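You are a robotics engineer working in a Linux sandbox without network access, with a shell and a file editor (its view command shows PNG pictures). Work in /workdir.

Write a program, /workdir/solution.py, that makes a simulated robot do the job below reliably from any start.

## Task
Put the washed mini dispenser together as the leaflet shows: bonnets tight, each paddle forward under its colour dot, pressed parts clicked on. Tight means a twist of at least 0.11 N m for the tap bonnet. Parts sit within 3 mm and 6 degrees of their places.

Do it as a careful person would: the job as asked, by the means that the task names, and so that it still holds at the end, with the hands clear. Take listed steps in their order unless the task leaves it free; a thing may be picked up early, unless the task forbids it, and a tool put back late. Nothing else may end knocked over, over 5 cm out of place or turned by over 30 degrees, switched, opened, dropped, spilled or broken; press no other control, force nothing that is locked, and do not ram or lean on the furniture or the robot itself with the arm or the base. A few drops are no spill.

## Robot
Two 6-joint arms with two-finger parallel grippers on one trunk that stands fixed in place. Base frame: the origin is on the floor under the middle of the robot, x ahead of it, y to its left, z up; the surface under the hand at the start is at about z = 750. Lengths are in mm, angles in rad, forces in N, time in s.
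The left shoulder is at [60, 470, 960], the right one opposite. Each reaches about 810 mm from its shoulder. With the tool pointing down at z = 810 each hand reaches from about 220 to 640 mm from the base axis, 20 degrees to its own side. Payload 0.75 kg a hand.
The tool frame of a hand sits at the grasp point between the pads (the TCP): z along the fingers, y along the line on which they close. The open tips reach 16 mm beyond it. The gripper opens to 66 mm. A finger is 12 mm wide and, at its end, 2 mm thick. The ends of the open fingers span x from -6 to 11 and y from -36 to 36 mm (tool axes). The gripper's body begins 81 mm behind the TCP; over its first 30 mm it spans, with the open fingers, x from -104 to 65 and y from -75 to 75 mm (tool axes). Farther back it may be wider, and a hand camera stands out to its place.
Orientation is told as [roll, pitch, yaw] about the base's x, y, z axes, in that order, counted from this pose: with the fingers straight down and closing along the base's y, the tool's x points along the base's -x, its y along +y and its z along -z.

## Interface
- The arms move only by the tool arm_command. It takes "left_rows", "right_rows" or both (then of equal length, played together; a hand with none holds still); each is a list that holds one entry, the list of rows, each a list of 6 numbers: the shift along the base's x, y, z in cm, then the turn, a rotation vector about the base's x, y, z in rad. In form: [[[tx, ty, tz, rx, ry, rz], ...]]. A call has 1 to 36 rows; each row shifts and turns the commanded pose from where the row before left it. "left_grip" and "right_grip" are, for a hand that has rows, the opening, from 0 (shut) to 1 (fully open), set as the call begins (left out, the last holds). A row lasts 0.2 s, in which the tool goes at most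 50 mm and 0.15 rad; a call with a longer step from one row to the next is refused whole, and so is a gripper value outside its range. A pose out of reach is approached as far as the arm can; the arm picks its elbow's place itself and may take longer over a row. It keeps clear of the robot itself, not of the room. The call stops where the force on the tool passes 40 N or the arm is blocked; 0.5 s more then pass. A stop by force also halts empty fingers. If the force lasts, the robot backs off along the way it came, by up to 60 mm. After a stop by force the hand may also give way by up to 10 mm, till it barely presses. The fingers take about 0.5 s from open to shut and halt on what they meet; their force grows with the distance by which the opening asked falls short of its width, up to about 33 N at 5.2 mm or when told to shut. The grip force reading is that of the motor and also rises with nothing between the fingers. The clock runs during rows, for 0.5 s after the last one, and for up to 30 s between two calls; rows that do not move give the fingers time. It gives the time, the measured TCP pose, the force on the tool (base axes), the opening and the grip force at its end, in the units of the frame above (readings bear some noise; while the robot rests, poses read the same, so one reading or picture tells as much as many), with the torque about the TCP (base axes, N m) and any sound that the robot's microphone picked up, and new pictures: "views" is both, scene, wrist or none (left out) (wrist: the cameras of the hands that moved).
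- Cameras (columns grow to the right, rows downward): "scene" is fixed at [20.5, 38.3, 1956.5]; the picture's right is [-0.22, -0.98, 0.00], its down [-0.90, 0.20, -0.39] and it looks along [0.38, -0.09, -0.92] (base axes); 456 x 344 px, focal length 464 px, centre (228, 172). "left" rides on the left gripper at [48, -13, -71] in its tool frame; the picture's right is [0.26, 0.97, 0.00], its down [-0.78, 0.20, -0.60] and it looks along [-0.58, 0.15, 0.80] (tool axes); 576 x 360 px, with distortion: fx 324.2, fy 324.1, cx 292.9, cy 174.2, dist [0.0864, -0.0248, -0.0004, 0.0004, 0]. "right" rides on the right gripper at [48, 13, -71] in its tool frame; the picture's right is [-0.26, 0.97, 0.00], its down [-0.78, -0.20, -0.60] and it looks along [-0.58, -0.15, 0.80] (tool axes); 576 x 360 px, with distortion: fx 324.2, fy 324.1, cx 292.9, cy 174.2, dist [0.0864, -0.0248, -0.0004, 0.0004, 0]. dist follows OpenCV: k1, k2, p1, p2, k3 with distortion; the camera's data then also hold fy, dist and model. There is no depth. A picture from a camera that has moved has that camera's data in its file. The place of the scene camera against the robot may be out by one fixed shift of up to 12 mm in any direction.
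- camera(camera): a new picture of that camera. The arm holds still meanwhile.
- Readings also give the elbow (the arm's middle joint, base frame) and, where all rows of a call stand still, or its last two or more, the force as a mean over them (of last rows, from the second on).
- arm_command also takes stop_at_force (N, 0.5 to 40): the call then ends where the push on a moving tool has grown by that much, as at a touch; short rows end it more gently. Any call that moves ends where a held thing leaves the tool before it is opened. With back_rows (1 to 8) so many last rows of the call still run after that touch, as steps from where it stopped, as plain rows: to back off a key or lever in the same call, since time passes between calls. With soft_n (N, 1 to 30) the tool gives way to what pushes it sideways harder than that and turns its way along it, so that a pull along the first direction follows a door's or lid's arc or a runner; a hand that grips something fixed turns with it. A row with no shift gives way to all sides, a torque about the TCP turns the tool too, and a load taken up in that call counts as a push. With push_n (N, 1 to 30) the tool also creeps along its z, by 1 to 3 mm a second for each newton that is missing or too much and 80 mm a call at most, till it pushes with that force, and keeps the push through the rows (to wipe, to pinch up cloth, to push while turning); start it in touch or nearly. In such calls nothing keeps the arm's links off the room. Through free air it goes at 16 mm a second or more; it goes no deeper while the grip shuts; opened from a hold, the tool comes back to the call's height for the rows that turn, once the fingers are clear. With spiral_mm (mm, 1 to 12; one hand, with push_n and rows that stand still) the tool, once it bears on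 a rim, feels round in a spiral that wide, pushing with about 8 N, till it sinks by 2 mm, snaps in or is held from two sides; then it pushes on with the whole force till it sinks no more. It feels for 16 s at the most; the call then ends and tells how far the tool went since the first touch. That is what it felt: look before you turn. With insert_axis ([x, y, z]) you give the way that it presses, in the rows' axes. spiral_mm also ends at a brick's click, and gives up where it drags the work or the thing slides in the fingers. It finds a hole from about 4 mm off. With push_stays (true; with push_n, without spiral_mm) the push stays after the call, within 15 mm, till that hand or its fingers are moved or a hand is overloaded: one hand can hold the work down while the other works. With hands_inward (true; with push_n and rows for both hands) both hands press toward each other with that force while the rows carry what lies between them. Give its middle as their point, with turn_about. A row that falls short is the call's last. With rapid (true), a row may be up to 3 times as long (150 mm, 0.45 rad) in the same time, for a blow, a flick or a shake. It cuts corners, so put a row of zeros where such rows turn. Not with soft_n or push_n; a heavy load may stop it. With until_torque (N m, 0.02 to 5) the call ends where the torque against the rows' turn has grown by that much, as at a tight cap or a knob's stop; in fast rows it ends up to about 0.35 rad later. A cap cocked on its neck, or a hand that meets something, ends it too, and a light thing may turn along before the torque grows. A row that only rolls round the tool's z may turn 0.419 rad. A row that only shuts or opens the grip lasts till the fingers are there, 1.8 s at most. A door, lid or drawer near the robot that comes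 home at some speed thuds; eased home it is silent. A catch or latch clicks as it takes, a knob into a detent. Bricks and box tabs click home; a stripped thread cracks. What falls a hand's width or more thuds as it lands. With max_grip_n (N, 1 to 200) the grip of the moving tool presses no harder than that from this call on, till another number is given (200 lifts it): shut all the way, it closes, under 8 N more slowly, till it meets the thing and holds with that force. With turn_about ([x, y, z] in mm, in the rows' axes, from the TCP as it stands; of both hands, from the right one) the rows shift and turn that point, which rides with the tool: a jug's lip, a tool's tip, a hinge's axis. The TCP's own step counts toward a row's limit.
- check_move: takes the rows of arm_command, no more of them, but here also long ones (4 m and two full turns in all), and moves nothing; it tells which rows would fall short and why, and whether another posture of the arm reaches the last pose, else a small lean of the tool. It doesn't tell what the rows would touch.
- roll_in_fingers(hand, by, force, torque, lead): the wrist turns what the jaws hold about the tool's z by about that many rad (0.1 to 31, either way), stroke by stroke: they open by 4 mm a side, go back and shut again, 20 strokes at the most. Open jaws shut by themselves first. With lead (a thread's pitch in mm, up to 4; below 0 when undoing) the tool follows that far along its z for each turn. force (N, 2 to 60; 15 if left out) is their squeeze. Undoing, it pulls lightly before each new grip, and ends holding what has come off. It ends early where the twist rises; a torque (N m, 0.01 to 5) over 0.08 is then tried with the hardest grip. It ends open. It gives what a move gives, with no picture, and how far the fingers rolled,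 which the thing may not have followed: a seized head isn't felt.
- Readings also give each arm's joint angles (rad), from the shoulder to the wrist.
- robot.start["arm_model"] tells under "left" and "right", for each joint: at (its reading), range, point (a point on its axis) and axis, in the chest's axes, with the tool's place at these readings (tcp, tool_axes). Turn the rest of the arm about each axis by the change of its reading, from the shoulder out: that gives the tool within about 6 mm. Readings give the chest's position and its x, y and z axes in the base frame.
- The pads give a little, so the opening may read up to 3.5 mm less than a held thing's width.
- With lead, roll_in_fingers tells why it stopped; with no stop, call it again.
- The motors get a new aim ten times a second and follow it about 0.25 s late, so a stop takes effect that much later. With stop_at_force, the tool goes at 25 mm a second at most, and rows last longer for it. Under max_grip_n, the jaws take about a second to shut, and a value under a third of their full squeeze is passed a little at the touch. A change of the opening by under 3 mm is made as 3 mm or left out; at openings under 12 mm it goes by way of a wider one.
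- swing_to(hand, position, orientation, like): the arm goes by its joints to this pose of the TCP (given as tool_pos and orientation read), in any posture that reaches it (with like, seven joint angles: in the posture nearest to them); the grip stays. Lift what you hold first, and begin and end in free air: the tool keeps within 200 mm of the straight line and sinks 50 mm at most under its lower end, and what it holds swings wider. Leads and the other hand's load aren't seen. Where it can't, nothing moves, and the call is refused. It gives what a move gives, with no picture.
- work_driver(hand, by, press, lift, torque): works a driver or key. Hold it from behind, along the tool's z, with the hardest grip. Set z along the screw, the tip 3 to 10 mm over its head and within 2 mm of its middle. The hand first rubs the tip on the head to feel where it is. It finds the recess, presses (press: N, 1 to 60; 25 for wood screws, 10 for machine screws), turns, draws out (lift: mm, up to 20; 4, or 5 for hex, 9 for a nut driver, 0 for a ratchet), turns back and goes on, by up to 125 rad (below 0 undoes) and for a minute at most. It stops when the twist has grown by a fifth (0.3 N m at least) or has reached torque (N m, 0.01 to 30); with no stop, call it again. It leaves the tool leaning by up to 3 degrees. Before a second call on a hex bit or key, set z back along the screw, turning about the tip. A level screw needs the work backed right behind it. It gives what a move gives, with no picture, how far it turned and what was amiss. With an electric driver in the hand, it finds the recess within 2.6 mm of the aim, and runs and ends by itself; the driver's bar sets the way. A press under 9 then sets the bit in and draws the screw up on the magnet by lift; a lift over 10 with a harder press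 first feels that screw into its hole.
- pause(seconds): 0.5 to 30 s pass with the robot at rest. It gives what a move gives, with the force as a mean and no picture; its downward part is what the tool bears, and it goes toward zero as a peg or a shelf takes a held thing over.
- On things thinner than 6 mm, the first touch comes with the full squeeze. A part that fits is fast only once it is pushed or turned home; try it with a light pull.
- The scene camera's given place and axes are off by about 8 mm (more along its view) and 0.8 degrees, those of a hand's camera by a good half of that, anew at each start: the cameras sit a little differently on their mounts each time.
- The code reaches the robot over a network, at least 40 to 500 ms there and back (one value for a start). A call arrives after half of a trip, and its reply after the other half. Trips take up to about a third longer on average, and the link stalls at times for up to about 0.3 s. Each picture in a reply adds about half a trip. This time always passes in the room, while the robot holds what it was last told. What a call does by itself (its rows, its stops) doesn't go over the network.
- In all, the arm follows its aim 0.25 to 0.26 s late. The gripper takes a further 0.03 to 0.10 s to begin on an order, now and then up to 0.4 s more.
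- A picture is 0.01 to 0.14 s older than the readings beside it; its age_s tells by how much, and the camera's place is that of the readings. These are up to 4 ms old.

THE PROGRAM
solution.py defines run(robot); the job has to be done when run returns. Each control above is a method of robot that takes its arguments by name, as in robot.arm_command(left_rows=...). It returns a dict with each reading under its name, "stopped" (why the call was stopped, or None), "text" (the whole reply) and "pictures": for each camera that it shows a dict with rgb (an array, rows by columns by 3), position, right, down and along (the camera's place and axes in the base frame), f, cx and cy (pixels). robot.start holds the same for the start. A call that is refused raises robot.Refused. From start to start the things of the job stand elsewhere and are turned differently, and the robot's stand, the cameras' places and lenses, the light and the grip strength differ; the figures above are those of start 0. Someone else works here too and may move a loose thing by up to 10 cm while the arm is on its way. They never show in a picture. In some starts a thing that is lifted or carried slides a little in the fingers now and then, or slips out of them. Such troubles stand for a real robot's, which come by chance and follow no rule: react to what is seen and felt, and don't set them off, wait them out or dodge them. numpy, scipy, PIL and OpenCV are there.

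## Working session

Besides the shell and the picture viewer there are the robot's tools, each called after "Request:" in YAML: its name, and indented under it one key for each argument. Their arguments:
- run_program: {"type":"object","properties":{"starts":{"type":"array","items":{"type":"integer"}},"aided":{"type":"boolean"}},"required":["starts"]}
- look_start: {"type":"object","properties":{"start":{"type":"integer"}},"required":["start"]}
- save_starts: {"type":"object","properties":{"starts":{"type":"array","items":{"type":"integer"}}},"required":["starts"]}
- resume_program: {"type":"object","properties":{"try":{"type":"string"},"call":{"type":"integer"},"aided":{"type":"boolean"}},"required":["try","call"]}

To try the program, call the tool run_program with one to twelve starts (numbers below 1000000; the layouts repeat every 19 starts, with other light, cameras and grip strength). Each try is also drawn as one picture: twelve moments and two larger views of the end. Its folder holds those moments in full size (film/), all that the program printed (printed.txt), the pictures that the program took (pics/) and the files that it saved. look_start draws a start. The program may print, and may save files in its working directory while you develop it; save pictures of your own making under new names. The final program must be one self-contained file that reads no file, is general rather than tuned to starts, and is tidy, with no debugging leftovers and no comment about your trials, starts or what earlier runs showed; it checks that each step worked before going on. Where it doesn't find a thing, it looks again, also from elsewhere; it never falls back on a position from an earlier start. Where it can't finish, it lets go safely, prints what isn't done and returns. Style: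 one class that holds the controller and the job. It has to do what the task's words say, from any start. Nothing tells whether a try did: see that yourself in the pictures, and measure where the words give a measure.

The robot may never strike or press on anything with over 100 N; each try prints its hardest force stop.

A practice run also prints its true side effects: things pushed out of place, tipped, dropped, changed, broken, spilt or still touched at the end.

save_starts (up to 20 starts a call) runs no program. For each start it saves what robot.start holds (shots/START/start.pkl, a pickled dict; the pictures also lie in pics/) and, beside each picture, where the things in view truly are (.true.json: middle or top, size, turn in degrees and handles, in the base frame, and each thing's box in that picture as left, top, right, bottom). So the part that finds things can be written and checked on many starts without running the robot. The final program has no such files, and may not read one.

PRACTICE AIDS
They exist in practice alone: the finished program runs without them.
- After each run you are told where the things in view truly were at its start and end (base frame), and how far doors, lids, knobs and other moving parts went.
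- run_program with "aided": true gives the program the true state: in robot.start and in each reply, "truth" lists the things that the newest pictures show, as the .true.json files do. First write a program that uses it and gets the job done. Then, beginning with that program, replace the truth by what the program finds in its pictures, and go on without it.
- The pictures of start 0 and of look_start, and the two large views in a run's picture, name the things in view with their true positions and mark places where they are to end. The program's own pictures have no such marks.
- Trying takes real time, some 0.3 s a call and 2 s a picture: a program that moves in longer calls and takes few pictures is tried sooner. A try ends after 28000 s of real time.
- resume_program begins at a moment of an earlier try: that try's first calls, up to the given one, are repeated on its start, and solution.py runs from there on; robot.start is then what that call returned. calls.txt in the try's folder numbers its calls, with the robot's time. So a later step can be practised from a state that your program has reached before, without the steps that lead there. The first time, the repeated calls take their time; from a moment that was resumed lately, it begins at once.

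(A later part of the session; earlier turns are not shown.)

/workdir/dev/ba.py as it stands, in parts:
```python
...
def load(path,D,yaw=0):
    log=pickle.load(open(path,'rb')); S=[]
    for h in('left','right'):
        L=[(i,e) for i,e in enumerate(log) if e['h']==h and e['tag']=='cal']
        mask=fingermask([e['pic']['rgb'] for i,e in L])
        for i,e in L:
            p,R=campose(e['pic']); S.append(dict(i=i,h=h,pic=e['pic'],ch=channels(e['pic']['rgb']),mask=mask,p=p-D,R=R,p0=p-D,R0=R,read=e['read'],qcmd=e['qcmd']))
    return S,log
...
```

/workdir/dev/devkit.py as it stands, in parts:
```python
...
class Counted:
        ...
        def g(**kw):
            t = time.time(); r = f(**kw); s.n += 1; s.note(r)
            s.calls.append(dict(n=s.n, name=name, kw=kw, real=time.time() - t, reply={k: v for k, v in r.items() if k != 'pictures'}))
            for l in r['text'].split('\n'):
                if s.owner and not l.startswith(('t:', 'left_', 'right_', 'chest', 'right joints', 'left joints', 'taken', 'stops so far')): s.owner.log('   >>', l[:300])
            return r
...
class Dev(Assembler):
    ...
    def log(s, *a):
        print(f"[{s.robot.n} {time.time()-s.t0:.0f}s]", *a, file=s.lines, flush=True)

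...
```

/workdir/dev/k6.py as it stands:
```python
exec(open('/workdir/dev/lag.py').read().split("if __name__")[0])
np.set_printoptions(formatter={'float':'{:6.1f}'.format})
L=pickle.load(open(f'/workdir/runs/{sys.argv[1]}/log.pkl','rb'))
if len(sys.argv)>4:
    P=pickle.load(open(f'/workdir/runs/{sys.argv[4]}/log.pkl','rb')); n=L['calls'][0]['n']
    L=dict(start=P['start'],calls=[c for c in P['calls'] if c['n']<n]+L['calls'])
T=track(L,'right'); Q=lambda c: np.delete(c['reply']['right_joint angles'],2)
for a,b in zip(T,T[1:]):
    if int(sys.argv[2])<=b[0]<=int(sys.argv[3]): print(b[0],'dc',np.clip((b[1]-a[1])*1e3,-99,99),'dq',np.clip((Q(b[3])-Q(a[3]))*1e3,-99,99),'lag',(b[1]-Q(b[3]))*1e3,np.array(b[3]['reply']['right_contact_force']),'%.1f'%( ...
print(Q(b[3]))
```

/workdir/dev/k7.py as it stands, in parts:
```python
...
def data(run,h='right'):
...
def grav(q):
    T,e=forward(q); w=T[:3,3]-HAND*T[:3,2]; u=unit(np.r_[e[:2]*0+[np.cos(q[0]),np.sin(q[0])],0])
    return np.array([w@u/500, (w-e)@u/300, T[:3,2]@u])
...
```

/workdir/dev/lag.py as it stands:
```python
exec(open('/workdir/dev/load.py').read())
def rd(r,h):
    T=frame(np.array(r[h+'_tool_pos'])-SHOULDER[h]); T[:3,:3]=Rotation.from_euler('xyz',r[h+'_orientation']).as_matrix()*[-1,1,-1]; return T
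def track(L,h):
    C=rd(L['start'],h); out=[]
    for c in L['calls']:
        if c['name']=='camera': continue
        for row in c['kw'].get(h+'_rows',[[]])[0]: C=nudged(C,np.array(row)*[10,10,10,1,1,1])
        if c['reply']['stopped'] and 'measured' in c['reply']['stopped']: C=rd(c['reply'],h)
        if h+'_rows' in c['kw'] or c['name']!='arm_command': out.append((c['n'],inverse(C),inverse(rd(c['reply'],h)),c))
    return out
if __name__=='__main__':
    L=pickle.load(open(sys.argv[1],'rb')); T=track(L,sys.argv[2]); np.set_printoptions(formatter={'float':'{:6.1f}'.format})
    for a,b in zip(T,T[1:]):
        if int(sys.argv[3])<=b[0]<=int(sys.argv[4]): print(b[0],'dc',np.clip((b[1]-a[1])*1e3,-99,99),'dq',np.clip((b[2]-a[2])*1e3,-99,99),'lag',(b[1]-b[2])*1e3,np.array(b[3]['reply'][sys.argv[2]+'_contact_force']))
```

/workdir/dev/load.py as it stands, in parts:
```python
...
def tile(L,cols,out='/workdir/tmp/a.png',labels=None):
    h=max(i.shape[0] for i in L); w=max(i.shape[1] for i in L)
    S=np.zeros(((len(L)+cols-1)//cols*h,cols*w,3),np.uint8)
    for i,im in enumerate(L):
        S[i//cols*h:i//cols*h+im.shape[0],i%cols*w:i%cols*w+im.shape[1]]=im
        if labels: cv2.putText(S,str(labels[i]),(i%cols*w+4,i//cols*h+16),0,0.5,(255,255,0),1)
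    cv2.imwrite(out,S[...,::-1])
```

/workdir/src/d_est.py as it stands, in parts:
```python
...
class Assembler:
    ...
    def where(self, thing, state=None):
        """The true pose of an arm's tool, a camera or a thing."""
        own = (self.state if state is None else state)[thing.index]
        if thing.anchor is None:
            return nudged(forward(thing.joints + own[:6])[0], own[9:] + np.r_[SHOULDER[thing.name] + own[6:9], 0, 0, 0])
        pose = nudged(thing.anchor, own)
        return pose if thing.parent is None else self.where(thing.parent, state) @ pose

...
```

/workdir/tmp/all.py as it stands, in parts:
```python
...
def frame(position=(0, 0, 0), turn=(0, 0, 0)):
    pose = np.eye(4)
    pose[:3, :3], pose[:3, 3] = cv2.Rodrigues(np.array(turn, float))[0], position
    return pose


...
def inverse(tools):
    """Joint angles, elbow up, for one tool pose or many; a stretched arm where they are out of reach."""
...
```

```bash
cd /workdir; for r in 014_start0 014_start3; do echo == $r; sed -n '/CHECKPOINT surveyed/,$p' runs/$r/dev.txt | cut -c1-170 | sed 's/ T \[[^]]*\]//; s/  */ /g' | grep -v "bonnet OK\|paddle OK\|dispenser OK"; done
```

```text
== 014_start0
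[17 67s] CHECKPOINT surveyed 17
[17 68s] plan 8.263212819575928 [ 0.56 0.4 1.92 -0.14 0.82 1.5 ] 8.000000000000027
[19 76s] pic 10 right plunger OK share 0.98 n 85 surprise 2.1 step [ 0.99 -1.46 -0.04 -0.14 -0.02 -0.03]
[19 76s] pic 10 right pan OK share 0.97 n 260 surprise 0.8 step [ 0.32 0.08 -0.33 -0.09 0.03 -0.01]
[19 76s] pic 10 right grille OK share 0.89 n 199 surprise 1.5 step [-0.09 -0.07 -0.2 -0.28 0.12 0.24]
[19 76s] pic 10 right spring OK share 0.71 n 42 surprise 0.9 step [ 0.07 0.24 0.2 -1. 0.05 0.02]
[19 76s] pic 10 right spring OK share 0.75 n 53 surprise 1.4 step [-0.27 0.26 0.21 -0.49 -0.63 -0.68]
[19 76s] pic 10 right bonnet NO share 0.32 n 69 surprise 1.3 step [-0.68 0.42 -0.87 -0.19 0.29 0.28]
[21 81s] at grasp [ 0.41 -0.39 -0.13 0.07 -0.34 0.36]
[22 84s] width 3.6 12.5
[24 92s] pic 11 right plunger OK share 1.00 n 74 surprise 1.2 step [-0.25 -0.21 0.88 0.45 -1.4 0.81]
[24 92s] take True
[26 105s] pic 12 right plunger OK share 0.99 n 76 surprise 1.1 step [-0.06 -0.04 0.01 -0.09 0.18 -0.2 ]
[26 105s] seen F [-8.4 -9.4 -3.3] w 3.6 lag [ 2. 23. -8. 3. 1. -4.] part [-1.62 -0.9 44.25 1.98 -1.7 0.19] 
[27 108s] lower F [-6. -7.5 -2.6] w 3.6 lag [ -4. 23. -14. 3. 6. 2.] part [ 0.73 0.76 31.05 1.36 -1.37 0.03] 
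[28 111s] steered F [2.5 2.4 3.8] w 3.6 lag [ 0. 21. -5. 0. 6. -2.] part [-0.17 -0.22 22.86 0.68 -0.76 -0.07] 
[29 115s] pic 13 right plunger OK share 0.95 n 77 surprise 1.3 step [-0.06 -0.14 0.15 0.4 -0.09 -0.01]
[29 115s] seen F [2.5 2.2 3.7] w 3.6 lag [ 0. 21. -7. 0. 6. -2.] part [-0.21 -0.49 22.4 0.34 -0.37 -0.13] 
[30 117s] settle F [0.4 1.8 4. ] w 3.6 lag [ 0. 21. -1. 0. -1. 0.] part [ 0.73 0.65 22.31 0.6 -0.6 -0.12] 
[31 119s] settle F [1.4 0.8 3. ] w 3.6 lag [ 0. 19. -4. 0. 6. 0.] part [-0. -0.17 19.9 0.33 -0.37 -0.11] 
[32 122s] down 9 F [-6.6 -7.7 -1.4] w 3.6 lag [ 0. 15. -5. 2. 2. 0.] part [ 0.35 -0.49 5.82 -0.57 0.25 -0.1 ] 
[33 125s] down 4.5 F [3.5 3.5 4.8] w 3.6 lag [ 0. 20. -4. 3. 2. -2.] part [-0.43 -0.55 4.57 -0.57 0.42 -0.21] 
[34 128s] down 0 F [1.1 1.1 3.6] w 3.6 lag [ 0. 23. -10. 0. 6. 0.] part [ 0.06 0.05 0.04 -0.53 0.39 -0.19] 
[36 133s] relaxed F [10.1 11.2 8.2] w 3.6 lag [ 0. -0. -5. 4. 5. 0.] part [ 0.38 -0.32 -1.44 -0.61 0.3 -0.18] 
[40 142s] pic 15 right plunger OK share 0.89 n 62 surprise 1.0 step [-0.43 -1.03 -0.11 -0.34 -0.32 -0.33]
[40 142s] rest [-0.48 -0.74 -0.67 -0.23 -0.52 -0. ]
[40 142s] CHECKPOINT placed 40
[40 142s] plan 9.596389116957731 [0.58 0.3 2.09 0.05 0.78 0.08] 0.0
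[42 150s] pic 16 right plunger OK share 0.97 n 76 surprise 1.1 step [-0.63 0.39 0.14 -0.06 -0.08 -0.04]
[42 150s] pic 16 right spring OK share 0.60 n 58 surprise 1.3 step [-0.23 -0.21 -0.12 -0.22 0.03 0.09]
[45 156s] at grasp [ 0.46 0.17 0.4 -0.31 0.22 -0.1 ]
[46 159s] width 4.3 5.4
[48 166s] pic 17 right plunger OK share 0.88 n 65 surprise 3.0 step [ 0.27 1.71 -3.01 -1.56 1.21 -0.73]
[48 166s] take True
[50 176s] pic 18 right plunger OK share 1.00 n 64 surprise 1.4 step [ 0.03 0.34 -0.94 -0.44 -0.18 0.25]
[50 176s] seen F [-8.3 -7.2 -2. ] w 4.3 lag [ 2. 21. -12. 1. 1. -4.] part [-1.1 -0.31 43.44 2.24 -2.73 -0.4 ] 
[51 180s] lower F [-10.7 -8.6 -3.9] w 4.3 lag [ -3. 22. -13. 3. 4. -1.] part [-1.15 -1.06 29.06 0.9 -1.02 0.06] 
[52 182s] steered F [-1.9 -2.8 1.2] w 4.3 lag [ 0. 17. 1. 0. -5. 0.] part [-0.16 -0.22 21.6 0.56 -0.64 0.07] 
[53 185s] pic 19 right plunger OK share 0.97 n 64 surprise 1.2 step [ 0.06 0.07 -0.27 -0.11 0.18 -0.19]
[53 185s] seen F [-2. -3.2 0.9] w 4.3 lag [ 0. 17. 1. 0. -5. 0.] part [ 0.16 -0.66 22.2 0.67 -0.73 0.24] 
[54 187s] settle F [-9.1 -8.7 0.1] w 4.3 lag [ 0. 20. 2. 3. -5. 0.] part [ 0.35 -0.08 22.28 0.75 -0.74 0.25] 
[55 191s] down 9 F [-5.5 -4. -1.4] w 4.3 lag [ 0. 13. 5. 1. -2. 0.] part [ 1.45 0.66 8.12 -0.12 0.18 0.27] 
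[56 193s] down 4.5 F [1.4 1.2 3.7] w 4.3 lag [ 0. 24. 0. 4. 9. 0.] part [ 1.36 0.62 7.14 -0.2 0.26 0.28] 
[57 195s] down 0 F [-8.4 -7.7 0.6] w 4.3 lag [ 0. 23. 0. 2. 3. 0.] part [ 0.52 -0.71 2.35 -0.81 0.79 0.3 ] 
[59 200s] relaxed F [1.4 0.9 1. ] w 4.3 lag [ 0. -2. 0. 0. 0. 0.] part [ 0.43 -0.76 1.38 -0.89 0.88 0.31] 
[63 208s] pic 21 right plunger OK share 0.93 n 56 surprise 1.2 step [-0.95 -1. 0.33 0. -0.43 -0.28]
[63 208s] rest [-0.12 -1.14 -0.82 -0.45 -0.24 0. ]
[63 208s] CHECKPOINT placed 63
[63 208s] plan 7.810263322441975 [ 0.44 0.46 1.94 -0.13 0.83 2.16] 8.000000000000027
[65 218s] pic 22 right spring OK share 0.82 n 62 surprise 2.7 step [ 0.52 -0.9 0.01 -1.43 0.01 -0.06]
[65 218s] pic 22 right spring OK share 0.74 n 58 surprise 1.9 step [-0.01 -0.48 0.35 -0.01 -0.16 -0.01]
[67 222s] at grasp [ 0.67 0.2 -1.07 0.24 -0.56 0.89]
[68 224s] width 13.7 6.1
[70 231s] pic 23 right spring OK share 0.86 n 56 surprise 1.8 step [ 0.14 0.18 1.5 -3.53 1.34 0.81]
[70 231s] take True
[72 245s] pic 24 right spring OK share 0.67 n 57 surprise 1.8 step [-0.05 -0.08 -0.21 -0.04 0.07 -0.09]
[72 245s] seen F [-11.6 -13. -5.6] w 13.7 lag [ 2. 21. -12. 2. -4. -0.] part [-1.11 -0.76 64.92 2.11 -1.98 0.07] 
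[73 249s] lower F [3.9 5.2 4.8] w 13.7 lag [-2. 23. -6. 3. 4. -0.] part [-0.31 -0.86 48.79 1.14 -0.99 -0.22] 
[74 251s] steered F [2.8 3.5 5.1] w 13.7 lag [ 0. 25. -11. 0. 3. 0.] part [ 0.5 0.05 45.52 1.26 -1.1 -0.18] 
[75 253s] pic 25 right spring OK share 0.64 n 56 surprise 0.6 step [-0.02 -0.02 -0.02 0.04 -0.12 0.22]
[75 253s] seen F [0.9 1.8 3.5] w 13.7 lag [ 0. 23. -11. 0. 3. 0.] part [ 0.71 0.02 44.55 1.18 -0.98 -0.42] 
[76 256s] settle F [0.8 0.8 1.7] w 13.7 lag [ 0. 20. -22. 4. 7. 0.] part [-1.63 -2.69 36.17 0.18 -0.12 -0.41] 
[77 258s] settle F [-2.7 -2.1 -0.4] w 13.7 lag [ 0. 7. -4. 3. -6. 0.] part [-0.86 -1.08 34.95 0.56 -0.29 -0.37] 
[78 260s] settle F [-2.1 -2.9 -0.3] w 13.7 lag [ 0. 7. 0. 0. -8. 0.] part [-0.86 -1.08 34.95 0.56 -0.29 -0.37] 
[79 263s] settle F [-11.5 -13.4 -5.1] w 13.7 lag [ 0. 7. 4. 0. -9. 0.] part [-0.7 -0.88 36.11 0.65 -0.36 -0.37] 
[80 265s] settle F [7.3 8.7 5.9] w 13.7 lag [ 0. 7. -4. 2. 1. 0.] part [ 0.91 0.31 34.96 0.92 -0.75 -0.36] 
[81 269s] down 30 F [4.7 4.7 6.3] w 13.7 lag [ 0. 27. -17. 3. 7. 0.] part [-1.53 -1.83 29.76 0.25 -0.03 -0.34] 
[82 274s] down 15.0 F [-0.6 0.1 4.3] w 13.7 lag [ 0. 24. -7. 0. -2. 0.] part [-0.63 -0.78 16.07 -0.36 0.49 -0.32] 
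[83 279s] down 0 F [-3.3 -5. 1.1] w 13.7 lag [ 0. 22. -14. 0. 4. 0.] part [-0.72 -0.89 -1.95 -1.37 1.35 -0.28] 
[85 284s] relaxed F [11.4 14.2 5.9] w 13.7 lag [ 0. 0. -14. 2. 8. 0.] part [-1.14 -2.08 -6.12 -1.7 1.49 -0.27] 
[89 290s] pic 27 right spring OK share 0.90 n 51 surprise 2.2 step [-0.73 0.1 -0.43 -4.23 -0.07 0.2 ]
[89 290s] rest [ 0.17 -0.71 0.45 2.04 -3.7 -0. ]
[89 290s] CHECKPOINT placed 89
[89 290s] plan 7.9867589344368835 [ 0.45 0.33 2.2 0.05 0.64 -0.05] 0.0
[91 299s] pic 28 right spring OK share 0.75 n 63 surprise 1.3 step [-0.61 0.1 0.5 -0.05 0.01 -0.04]
[93 303s] at grasp [-0.28 0.1 -0.61 0.4 -0.03 0.31]
[94 305s] width 13.4 9.7
[96 311s] pic 29 right spring OK share 0.76 n 58 surprise 3.4 step [ 0.35 0.83 3.6 -3.72 -0.37 -0.1 ]
[96 311s] take True
[98 319s] pic 30 right spring OK share 0.89 n 57 surprise 1.5 step [-0.11 -0.1 -0.17 0.23 -0.23 -0.33]
[98 319s] seen F [-6.8 -6.8 -2.2] w 13.4 lag [ 4. 25. -14. 3. -0. -0.] part [-0.96 -2.82 65.26 1.69 -2.92 0.29] 
[99 322s] lower F [-7. -4.5 -0.4] w 13.4 lag [-4. 22. -6. 6. -3. 2.] part [ 1.18 -0.21 52.95 1.19 -1.91 0.1 ] 
[100 325s] steered F [-1.8 -1.9 0.4] w 13.4 lag [ 0. 20. -3. -1. 5. -3.] part [-1.04 0.54 43.46 0.68 -0.52 -0.08] 
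[101 327s] pic 31 right spring OK share 0.84 n 57 surprise 0.8 step [-0.04 -0.02 -0.01 0.16 -0.12 -0.05]
[101 327s] seen F [-2.9 -2.1 1.6] w 13.4 lag [ 0. 20. -3. -1. 5. -3.] part [-0.56 -0.53 43.05 0.53 -0.44 -0.15] 
[102 329s] settle F [-6.9 -6. -0.6] w 13.4 lag [ 0. 16. 0. 0. -6. 0.] part [-0.58 -0.39 39.23 0.23 -0.1 -0.15] 
[103 331s] settle F [-4.9 -5.8 -2.3] w 13.4 lag [ 0. 7. 1. 4. -6. 0.] part [ 0.18 -0.81 39.52 0.09 -0.29 -0.14] 
[104 332s] settle F [-6.7 -6.6 -2.8] w 13.4 lag [ 0. 7. 0. 3. -4. 0.] part [-0.82 -0.95 39.63 0.03 -0.04 -0.13] 
[105 333s] settle F [-7.1 -6.3 -2.8] w 13.4 lag [ 0. 7. 2. 2. -8. 0.] part [-0.17 -0.91 40.2 0.01 -0.2 -0.13] 
[106 334s] settle F [-1.4 -1.5 -0.4] w 13.4 lag [ 0. 7. 2. 4. -3. 0.] part [ 1.06 0.21 40.73 0.27 -0.5 -0.14] 
[107 338s] down 30 F [-3. -2.5 0.8] w 13.4 lag [ 0. 19. 0. 1. 1. 0.] part [-0.87 -0.14 30.74 -0.6 0.87 -0.12] 
[108 342s] down 15.0 F [1.5 0.6 3.4] w 13.4 lag [ 0. 23. 0. 3. 0. 0.] part [ 1.34 -0.29 17.45 -1.57 1.4 -0.13] 
[109 346s] down 0 F [-2.4 -2.9 1.1] w 13.4 lag [ 0. 23. -2. 2. -2. 0.] part [-0.9 -0.63 2.03 -2.65 3.11 -0.14] 
[111 351s] relaxed F [ 1.8 1.7 -0.9] w 13.4 lag [ 0. 0. 2. 2. -3. 0.] part [-0.74 -1.05 2.65 -2.77 3.08 -0.12] 
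[115 357s] pic 33 right spring OK share 0.89 n 46 surprise 2.2 step [ 0.03 0.52 -1.4 -4.39 -0.43 -0.32]
[115 357s] rest [-0.2 -0.1 1.48 1.56 -4.12 0. ]
[115 357s] CHECKPOINT placed 115
== 014_start3
[17 73s] CHECKPOINT surveyed 17
[17 73s] plan 7.079461739085251 [ 0.62 0.47 1.85 0.47 0.88 -1.82] 21.0
[19 84s] pic 10 right plunger OK share 0.94 n 80 surprise 1.4 step [-1.13 -0.27 0.04 0.22 0.15 0.23]
[19 84s] pic 10 right plunger OK share 0.99 n 68 surprise 1.3 step [-0.64 -0.75 1.3 0.46 0.16 0.43]
[23 93s] at grasp [-0.39 -0.44 0.78 0.06 0.72 -0.58]
[24 95s] width 4.3 5.5
[26 103s] pic 11 right plunger OK share 0.78 n 92 surprise 1.8 step [-0.23 0.37 -2.04 -0.13 1.2 -0.52]
[26 103s] take True
[28 118s] pic 12 right plunger OK share 0.78 n 91 surprise 1.9 step [ 0.06 0.23 -0.52 -0.82 0.25 -0.34]
[28 118s] seen F [ -7.2 -14. -3.8] w 4.3 lag [ -3. 11. 8. 1. -19. 3.] part [-0.53 -1.12 43.82 1.88 -1.64 0.36] 
[29 122s] lower F [ -9.4 -15.6 -5.2] w 4.3 lag [-2. 15. -4. 0. -3. 4.] part [-0.4 -0.42 27.4 0.78 -0.36 0.05] 
[30 125s] steered F [1.8 3.4 3.4] w 4.3 lag [ 0. 20. -2. -4. -3. 0.] part [-1.01 0.58 23.31 0.75 -0.07 0.07] 
[31 129s] pic 13 right plunger OK share 0.74 n 94 surprise 1.3 step [ 0.07 0.14 -0.29 -0.52 0.47 -0.26]
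[31 129s] seen F [0.2 0.1 3.3] w 4.3 lag [ 0. 20. -2. -4. -3. 0.] part [-0.29 0.36 23.34 1.17 -0.46 0.55] 
[32 132s] settle F [0.8 1.5 3.6] w 4.3 lag [ 0. 20. -5. 0. 0. 0.] part [-1.03 -0.61 20.31 0.82 -0.25 0.55] 
[33 134s] settle F [3.7 6.5 4.1] w 4.3 lag [ 0. 19. -10. -3. -0. 0.] part [-0.64 -0.67 17.35 0.76 -0.34 0.55] 
[34 137s] settle F [5. 6.8 3.9] w 4.3 lag [ 0. 7. -4. 0. -3. 0.] part [-0.46 -0.18 16.31 0.86 -0.4 0.56] 
[35 142s] down 9 F [-10.2 -16.8 -4.2] w 4.3 lag [ 0. 12. 2. -2. -14. 0.] part [-1.93 -1.51 5.64 -0.15 0.36 0.55] 
[36 144s] down 4.5 F [1. 2.3 3.5] w 4.3 lag [ 0. 20. 0. -4. -7. 0.] part [-0.75 -0.35 5.48 0.08 0.08 0.55] 
[37 147s] down 0 F [-5.6 -8.5 0.5] w 4.3 lag [ 0. 25. -7. -1. -2. 0.] part [-0.2 -0.73 2.18 -0.11 -0. 0.56] 
[39 155s] relaxed F [-0.9 0.3 0.1] w 4.3 lag [ 0. 0. 0. 0. -7. 0.] part [-1.35 -2.06 1.76 -0.42 0.26 0.55] 
[43 165s] pic 15 right plunger OK share 0.94 n 71 surprise 0.8 step [-0.74 -0.98 0.93 0.08 -0.35 -0.47]
[43 165s] rest [ 0.54 -0.36 -1.39 -0.49 -0.31 -0. ]
[43 165s] CHECKPOINT placed 43
[43 165s] plan 9.842010648144964 [ 0.91 0.39 1.94 -0.02 0.84 0.11] 0.0
[45 173s] pic 16 right plunger OK share 0.96 n 76 surprise 0.9 step [ 0.07 -0.17 -0.5 -0.1 0.04 0.03]
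[45 173s] pic 16 right spring OK share 0.81 n 42 surprise 0.8 step [ 0. -0.09 0.11 0.61 -0.09 -0.08]
[48 180s] at grasp [-0.08 -0.72 -1.37 -0.92 0.64 0.15]
[49 182s] width 3.8 10.9
[51 190s] pic 17 right plunger OK share 1.00 n 57 surprise 0.3 step [ 0.12 0.16 -0.24 -0.42 0.19 0.06]
[51 190s] take True
[53 200s] pic 18 right plunger OK share 0.96 n 56 surprise 1.4 step [-0.08 -0.14 0.31 0.16 0.1 -0.08]
[53 200s] seen F [ -8.6 -10.8 -3.6] w 3.8 lag [ 0. 19. -14. 0. -4. -1.] part [ 0.18 -2.7 40.9 1.72 -1.2 0.11] 
[54 204s] lower F [-5.6 -7.7 -2. ] w 3.8 lag [ 4. 15. 5. -3. -5. 5.] part [ 0.73 -0.14 26.53 0.93 -0.62 0.11] 
[55 207s] steered F [-5. -7. -2.3] w 3.8 lag [ 0. 18. 0. 4. 0. 0.] part [ 0.55 -0.37 22.26 0.56 -0.35 0.11] 
[56 209s] pic 19 right plunger OK share 0.96 n 56 surprise 0.9 step [-0.05 -0.08 0.17 0.12 0.03 -0.04]
[56 209s] seen F [-4.7 -6.1 -0.5] w 3.8 lag [ 0. 18. 0. 4. 0. 0.] part [ 0.63 -0.16 22.14 0.49 -0.25 0.15] 
[57 212s] settle F [-4.9 -5.8 -2. ] w 3.8 lag [ 0. 18. 0. 3. 0. 0.] part [ 0.11 -0.02 20. 0.37 -0.02 0.16] 
[58 215s] down 9 F [ -9.9 -12.7 -3.9] w 3.8 lag [ 0. 15. 3. 0. -3. 0.] part [ 0.49 0.47 8.11 -0.42 0.56 0.16] 
[59 217s] down 4.5 F [-1.2 -1.8 0.6] w 3.8 lag [ 0. 21. 0. -2. 0. 0.] part [-0.06 0.58 5.96 -0.54 0.79 0.16] 
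[60 220s] down 0 F [-1.9 -2.3 0. ] w 3.8 lag [ 0. 22. -1. 0. 3. 0.] part [ 0.01 0.65 1.92 -0.77 0.96 0.16] 
[62 226s] relaxed F [-5.4 -7.5 -3.1] w 3.8 lag [ 0. -0. 3. 0. -5. 0.] part [-0.38 0.11 1.75 -0.96 1.09 0.16] 
[66 235s] pic 21 right plunger OK share 0.87 n 55 surprise 0.9 step [-0.35 0.1 -1.36 -0.47 -0.31 -0.23]
[66 235s] rest [-0.3 -0.72 1.15 0.02 -0.61 -0. ]
[66 235s] CHECKPOINT placed 66
[66 236s] plan 6.719602087723042 [ 0.51 0.49 1.96 0.52 0.8 -2. ] 21.0
[68 244s] pic 22 right spring OK share 0.82 n 60 surprise 1.7 step [-0.06 -0.14 0.59 -0.83 0.15 0.09]
[71 250s] at grasp [-0.43 -0.25 0.17 0.33 1.22 -0.59]
[72 253s] width 13.5 9.1
[74 261s] pic 23 right spring OK share 0.80 n 46 surprise 1.5 step [-0.5 -0.22 0.89 -2.73 0.02 -0.39]
[74 261s] take True
[76 275s] pic 24 right spring OK share 0.58 n 45 surprise 0.9 step [-0.09 -0.06 0.22 0.1 -0.24 -0.09]
[76 275s] seen F [ -9.1 -13.2 -4.4] w 13.5 lag [ -1. 9. 9. -3. -19. 1.] part [-2.09 -0.51 62.31 1.43 -0.95 0.05] 
[77 279s] lower F [ 6.2 10.5 4.4] w 13.5 lag [-2. 6. -1. -1. -2. -3.] part [-0.88 -1.34 47.66 0.9 -0.32 -0.06] 
[78 282s] steered F [-1.9 -3.1 0.5] w 13.5 lag [ 0. 17. 6. 0. -6. 2.] part [ 0.14 0.18 43.85 0.89 -0.34 0.04] 
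[79 284s] pic 25 right spring OK share 0.73 n 44 surprise 0.7 step [-0.06 -0.02 0.09 0.03 -0.11 -0.02]
[79 284s] seen F [-2.4 -3.9 0.8] w 13.5 lag [ 0. 17. 6. 0. -6. 2.] part [ 0.94 -0.05 43.01 0.8 -0.36 -0.05] 
[80 286s] settle F [ -6.2 -13. -3.3] w 13.5 lag [ 0. 19. 0. 4. 1. 0.] part [-0.31 -1.09 41.5 0.43 0. -0.02] 
[81 288s] settle F [2.1 4.8 3.7] w 13.5 lag [ 0. 16. 3. 2. -2. 0.] part [ 1.2 0.56 40.61 0.71 -0.31 -0.05] 
[82 291s] settle F [ -6. -10.4 -3.5] w 13.5 lag [ 0. 6. 9. 3. -4. 0.] part [-0.45 -1.14 42.28 0.34 0.06 -0. ] 
[83 294s] settle F [ -9.3 -14.9 -4.3] w 13.5 lag [ 0. 13. 16. 0. -9. 0.] part [ 0.58 0.58 41.05 0.48 -0.04 -0. ] 
[84 297s] settle F [3.1 4.2 2.7] w 13.5 lag [ 0. 2. 21. 0. -3. 0.] part [ 0.62 0.7 44.57 0.58 -0.1 0.02] 
[85 301s] down 30 F [-10.2 -15. -3.6] w 13.5 lag [ 0. 13. 17. -3. -1. 0.] part [ 0.25 1.44 32.8 -0.3 0.64 0.07] 
[86 305s] down 15.0 F [-1.6 -1.2 1.1] w 13.5 lag [ 0. 23. -2. -2. 11. 0.] part [ 0.64 0.83 18.07 -1.51 1.2 0.03] 
[87 310s] down 0 F [-4.7 -7.9 -1.3] w 13.5 lag [ 0. 23. -3. 0. 9. 0.] part [ 0.97 1.4 2.71 -2.38 1.75 0.01] 
[89 316s] relaxed F [2.3 4.3 1.1] w 13.5 lag [ 0. -2. 17. -2. -2. 0.] part [ 1.82 3.63 7.19 -1.69 1.45 0.04] 
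[93 324s] pic 27 right spring OK share 0.84 n 51 surprise 1.0 step [-0.26 -1.08 0.08 1.01 -0.37 -0.25]
[93 324s] rest [-0.41 -0.63 -0.82 -0.99 0.47 -0. ]
[93 324s] CHECKPOINT placed 93
[93 325s] plan 8.467016488654577 [ 0.82 0.37 2.12 -0.02 0.68 0.02] 0.0
[93 325s] take False
[93 325s] Traceback (most recent call last):
 File "solution.py", line 1104, in run
 experiment(j)
 ~~~~~~~~~~^^^
 File "solution.py", line 1148, in experiment
 home, seat, point = over(j, R, part, frame(tap - depth * UP), entry)
 ~~~~^^^^^^^^^^^^^^^^^^^^^^^^^^^^^^^^^^^^^^^^^^^^
 File "solution.py", line 1124, in over
 j.log('take', j.take(R, part, plan)); assert part.parent is R
 ^^^^^^^^^^^^^^^^
AssertionError
```

```bash
cd /workdir; python3 dev/k6.py 014_start0 71 86 | cut -c1-200;  python3 dev/k6.py 014_start3 75 90 | cut -c1-200; python3 - <<'E'
import pickle,numpy as np
np.set_printoptions(linewidth=200,suppress=True,precision=3)
L=pickle.load(open('/workdir/runs/014_start0/log.pkl','rb'))
for c in L['calls']:
    if c['n'] in (74,76,85): print(c['n'],c['reply']['right_joint angles']); print(np.array(c['kw']['right_rows'][0])*[10,10,10,1e3,1e3,1e3])
print(sum(c['real'] for c in L['calls']), np.mean([c['real'] for c in L['calls'] if 'views' in c['kw']]))
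E
```

```text
71 dc [  99.0   99.0  -99.0   85.4   99.0  -99.0] dq [  99.0   99.0  -99.0   99.0   99.0  -99.0] lag [   4.6   25.9  -67.0   -7.6   27.4    4.5] [ -11.4  -15.1   -6.1] 7.2 30
72 dc [   0.0    0.0    0.0    0.0    0.0    0.0] dq [   0.0    0.0    0.0    0.0    0.0    0.0] lag [   4.6   25.9  -67.0   -7.6   27.4    4.5] [ -11.6  -13.0   -5.6] 0.7 1
73 dc [  -6.7   25.1   20.1    3.1   -3.2    4.1] dq [  -2.0   21.0   15.0    2.0  -12.0    4.0] lag [  -0.1   30.1  -61.9   -6.5   36.2    4.6] [   3.9    5.2    4.8] 2.7 10
74 dc [   2.4    5.7    5.4   -2.5  -11.4    0.5] dq [   0.0    0.0   11.0    0.0  -14.0    0.0] lag [   2.3   35.8  -67.5   -9.1   38.8    5.1] [   2.8    3.5    5.1] 1.4 4
75 dc [   0.0    0.0    0.0    0.0    0.0    0.0] dq [   0.0    2.0    0.0    0.0    0.0    0.0] lag [   2.3   33.8  -67.5   -9.1   38.8    5.1] [   0.9    1.8    3.5] 0.7 1
76 dc [   0.0    1.1   11.8    4.8    2.9    0.0] dq [   0.0    3.0   22.0    0.0   -2.0    0.0] lag [   2.3   31.9  -77.7   -4.2   43.7    5.1] [   0.8    0.8    1.7] 1.5 4
77 dc [   0.0  -14.2   24.5    0.8  -25.6    0.2] dq [   0.0    0.0    4.0    2.0  -11.0    0.0] lag [   2.3   17.7  -57.3   -5.4   29.2    5.3] [  -2.7   -2.1   -0.4] 1.2 3
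78 dc [  -0.0   -0.1    4.2   -2.7   -4.5    0.0] dq [   0.0    0.0    0.0    0.0    0.0    0.0] lag [   2.3   17.6  -53.0   -8.1   24.7    5.3] [  -2.1   -2.9   -0.3] 1.1 3
79 dc [  -0.0    0.0   -0.0    0.0   -2.1    0.0] dq [   0.0    0.0   -4.0    0.0    2.0    0.0] lag [   2.3   17.6  -49.1   -8.1   20.6    5.4] [ -11.5  -13.4   -5.1] 1.2 3
80 dc [   0.0    0.1   -4.3   -0.0    0.4   -0.0] dq [   0.0    0.0    4.0   -2.0  -12.0    0.0] lag [   2.3   17.7  -57.3   -6.1   33.0    5.4] [   7.3    8.7    5.9] 1.2 3
81 dc [  -0.0   20.3    2.6    2.7    7.5   -0.0] dq [   0.0    0.0   17.0    2.0    0.0    0.0] lag [   2.3   38.0  -71.7   -5.4   40.5    5.3] [   4.7    4.7    6.3] 2.3 9
82 dc [  -0.0   18.1   16.3   -2.6  -23.0    0.2] dq [   0.0   21.0    7.0    0.0  -14.0    0.0] lag [   2.3   35.0  -62.4   -8.0   31.5    5.5] [  -0.6    0.1    4.3] 2.6 10
83 dc [  -0.0   23.8    5.4    0.0   -8.9    0.1] dq [   0.0   25.0   14.0    0.0  -16.0    0.0] lag [   2.3   33.8  -71.0   -8.0   38.6    5.6] [  -3.3   -5.0    1.1] 2.6 10
84 dc [   0.0    0.0    0.0    0.0    0.0    0.0] dq [   0.0    0.0    0.0    0.0    0.0    0.0] lag [   2.3   33.8  -71.0   -8.0   38.6    5.6] [  -4.3   -4.3    1.4] 0.7 1
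85 dc [   0.0  -23.4   16.8   -0.0   -5.6    0.0] dq [   0.0    0.0   14.0   -2.0   -8.0    0.0] lag [   2.3   10.4  -68.3   -6.0   41.0    5.6] [  11.4   14.2    5.9] 1.8 5
86 dc [   0.0    0.0    0.0    0.0    0.0    0.0] dq [  -2.0    0.0    0.0    0.0    3.0    0.0] lag [   4.3   10.4  -68.3   -6.0   38.0    5.6] [  -2.7   -2.7   -2.6] 0.9 1
[   0.7    0.6    1.0    0.1    1.8   -0.0]
75 dc [  99.0   99.0  -99.0  -99.0   99.0   99.0] dq [  99.0   99.0  -99.0  -99.0   99.0   99.0] lag [   3.1   -6.5    8.5  -19.6  -21.1    4.2] [  -9.6  -14.8   -4.5] 7.6 30
76 dc [   0.0    0.0    0.0    0.0    0.0    0.0] dq [   0.0    0.0    0.0   -2.0   -1.0    0.0] lag [   3.1   -6.5    8.5  -17.6  -20.1    4.2] [  -9.1  -13.2   -4.4] 1.0 1
77 dc [  -5.2   -7.0   39.4    6.6  -18.8   -5.8] dq [  -4.0   -4.0   55.0    5.0  -37.0   -2.0] lag [   1.9   -9.5   -7.1  -16.0   -1.9    0.4] [   6.2   10.5    4.4] 2.8 9
78 dc [   1.9   22.3   -2.7    1.2   -7.8    3.2] dq [   0.0   10.0   -6.0    0.0   -4.0   -2.0] lag [   3.8    2.8   -3.8  -14.9   -5.7    5.6] [  -1.9   -3.1    0.5] 2.8 10
79 dc [   0.0    0.0    0.0    0.0    0.0    0.0] dq [   0.0    0.0    0.0    0.0    0.0    0.0] lag [   3.8    2.8   -3.8  -14.9   -5.7    5.6] [  -2.4   -3.9    0.8] 0.9 1
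80 dc [   0.0    4.4   -6.3    6.2   12.3   -2.3] dq [   0.0    2.0    0.0    2.0    7.0    0.0] lag [   3.8    5.2  -10.2  -10.7   -0.4    3.3] [  -6.2  -13.0   -3.3] 1.7 3
81 dc [  -0.0    0.6   -0.1   -3.6   -9.7    0.2] dq [   0.0    4.0   -3.0   -2.0   -8.0    0.0] lag [   3.8    1.8   -7.3  -12.3   -2.1    3.5] [   2.1    4.8    3.7] 1.3 3
82 dc [   0.0   -9.9   -1.4    3.7   10.3   -0.2] dq [   0.0    1.0   -9.0    2.0   17.0    0.0] lag [   3.8   -9.1    0.3  -10.6   -8.8    3.3] [  -6.0  -10.4   -3.5] 2.2 7
83 dc [  -0.0   15.4  -11.1   -3.3   -4.7    0.1] dq [   0.0   11.0  -16.0    0.0    2.0    0.0] lag [   3.8   -4.7    5.2  -13.9  -15.5    3.4] [  -9.3  -14.9   -4.3] 2.0 6
84 dc [   0.0   -6.2  -14.4   -0.0   15.8   -0.3] dq [   0.0    5.0  -21.0    0.0   14.0    0.0] lag [   3.8  -15.9   11.8  -13.9  -13.7    3.1] [   3.1    4.2    2.7] 2.2 7
85 dc [  -0.1   42.3  -27.7    0.2   14.3   -0.3] dq [   0.0   28.0  -17.0    3.0    9.0    0.0] lag [   3.8   -1.6    1.1  -16.7   -8.4    2.9] [ -10.2  -15.0   -3.6] 3.0 11
86 dc [  -0.1   36.4  -23.8   -1.8   12.8   -0.2] dq [   0.0   23.0    2.0   -3.0   -2.0    0.0] lag [   3.7   11.7  -24.7  -15.5    6.4    2.6] [  -1.6   -1.2    1.1] 2.7 10
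87 dc [  -0.0   26.2   -3.4    2.1   -8.0    0.2] dq [   0.0   24.0    3.0    0.0   -9.0    0.0] lag [   3.6   14.0  -31.1  -13.5    7.4    2.8] [  -4.7   -7.9   -1.3] 3.0 10
88 dc [   0.0    0.0    0.0    0.0    0.0    0.0] dq [   0.0    0.0    0.0    0.0    0.0    0.0] lag [   3.6   14.0  -31.1  -13.5    7.4    2.8] [  -0.6   -1.3    1.5] 1.0 1
89 dc [   0.0  -25.9    8.2   -0.2  -11.5    0.2] dq [   0.0    2.0  -17.0    2.0    2.0    0.0] lag [   3.7  -13.9   -5.9  -15.6   -6.1    3.0] [   2.3    4.3    1.1] 2.0 5
90 dc [   0.0    0.0    0.0    0.0    0.0    0.0] dq [   0.0   -2.0    3.0    0.0   -5.0    0.0] lag [   3.7  -11.9   -8.9  -15.6   -1.1    3.0] [   6.7   10.3    3.5] 1.2 1
[   1.0    1.0    0.3    0.0    1.7    0.0]
74 [0.876, 0.754, 0.0, 0.653, 0.007, 1.702, 0.145]
[[ 0.214  0.928 -2.361 -0.677 -1.029  0.738]
 [ 0.205  0.92  -2.364 -0.678 -1.032  0.752]
 [ 0.     0.     0.     0.     0.     0.   ]
 [ 0.     0.     0.     0.     0.     0.   ]]
76 [0.876, 0.759, 0.0, 0.675, 0.007, 1.7, 0.145]
[[-1.079 -0.553 -2.085 -4.57   6.877  0.443]
 [-1.087 -0.562 -2.073 -4.569  6.878  0.432]
 [ 0.     0.     0.     0.     0.     0.   ]
 [ 0.     0.     0.     0.     0.     0.   ]]
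85 [0.876, 0.805, 0.0, 0.731, 0.007, 1.641, 0.145]
[[-0.452 -0.543  4.026  4.713 -3.915 -0.022]
 [-0.282 -0.339  2.409  2.828 -2.349 -0.013]
 [-0.134 -0.162  1.123  1.32  -1.096 -0.006]
 [-0.058 -0.07   0.481  0.566 -0.47  -0.003]
 [ 0.     0.     0.     0.     0.     0.   ]]
343.07951164245605 2.4511309415102005
```

```bash
cd /workdir; cat > dev/k9.py <<'E'
exec(open('/workdir/dev/k7.py').read().split("for run in")[0])
runs=sys.argv[1:]
DD=[]
for run in runs:
    L,C0,D=data(run); n=len(D)
    for a in range(0,n,30): DD.append((run,a,D[a:a+30]))
def res(x,full=False):
    R=[]
    for i,(run,a,D) in enumerate(DD):
        c=x[12+6*i:18+6*i]
        C=np.array([d[1] for d in D]); q=np.array([d[2] for d in D]); tr=np.array([d[3] for d in D]); g=np.array([grav(k) for k in q]) if not (i in G) else G[i]; G[i]=g
        Ct=frame(c[:3])@C@frame(turn=c[3:6]*1e-3)
        m=np.zeros_like(q); m[:,1]=x[0]*g[:,0]+x[1]; m[:,2]=x[2]*g[:,1]; m[:,4]=x[3]*g[:,2]+x[4]
        play=np.tile(x[6:12],(len(q),1)); play[:,1]+=x[5]*(g[:,0]-1)
        r=(inverse(Ct)-q)*1e3-m-tr*play
        R.append(np.where((tr!=0),r,np.nan))
    R=np.vstack(R)
    return R if full else np.r_[np.nan_to_num(R).ravel(),x[12:]*.2]
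G={}
s=least_squares(res,np.zeros(12+6*len(DD)),loss='soft_l1',f_scale=3); x=s.x
print('grav',x[:6],'play',x[6:12],'rms',np.sqrt(np.nanmean(res(x,True)**2,0)))
for i,(run,a,D) in enumerate(DD): print(run,a,x[12+6*i:18+6*i])
E
python3 dev/k9.py 012_start0 014_start0 014_start3 008_start0
```

```text
grav [-28.48   2.76  -6.1  -10.42   0.81  16.39] play [ 2.24 20.82  7.63  1.35  3.05  2.03] rms [2.47 3.28 5.92 3.08 4.06 4.05]
012_start0 0 [-1.1  -1.33  3.7  -7.28 -8.14 -1.06]
012_start0 30 [ -0.45  -0.88   5.25  -6.   -11.45   1.41]
014_start0 0 [-1.12 -1.02  3.92 -7.86 -8.38 -1.57]
014_start0 30 [ -4.2   -0.19   3.29 -20.18  -9.27  -0.88]
014_start0 60 [ -1.44  -2.33   3.05  -9.21 -11.17  -6.02]
014_start0 90 [ -1.77  -2.77   2.47  -8.68 -11.83  -0.01]
014_start3 0 [ -0.41   0.14   6.51 -16.24  -7.82  -0.11]
014_start3 30 [ -1.96  -0.54   7.42 -16.99  -3.77  -2.67]
014_start3 60 [ -1.21  -1.4    7.83 -17.53  -8.04  -0.22]
014_start3 90 [ 0. -0. -0.  0.  0.  0.]
008_start0 0 [-1.66 -0.45  3.46 -9.46 -8.54 -1.72]
008_start0 30 [ -1.45  -0.47   4.09  -4.82 -10.74  -1.53]
008_start0 60 [ -2.05  -1.     4.   -10.45  -9.23  -0.49]
```

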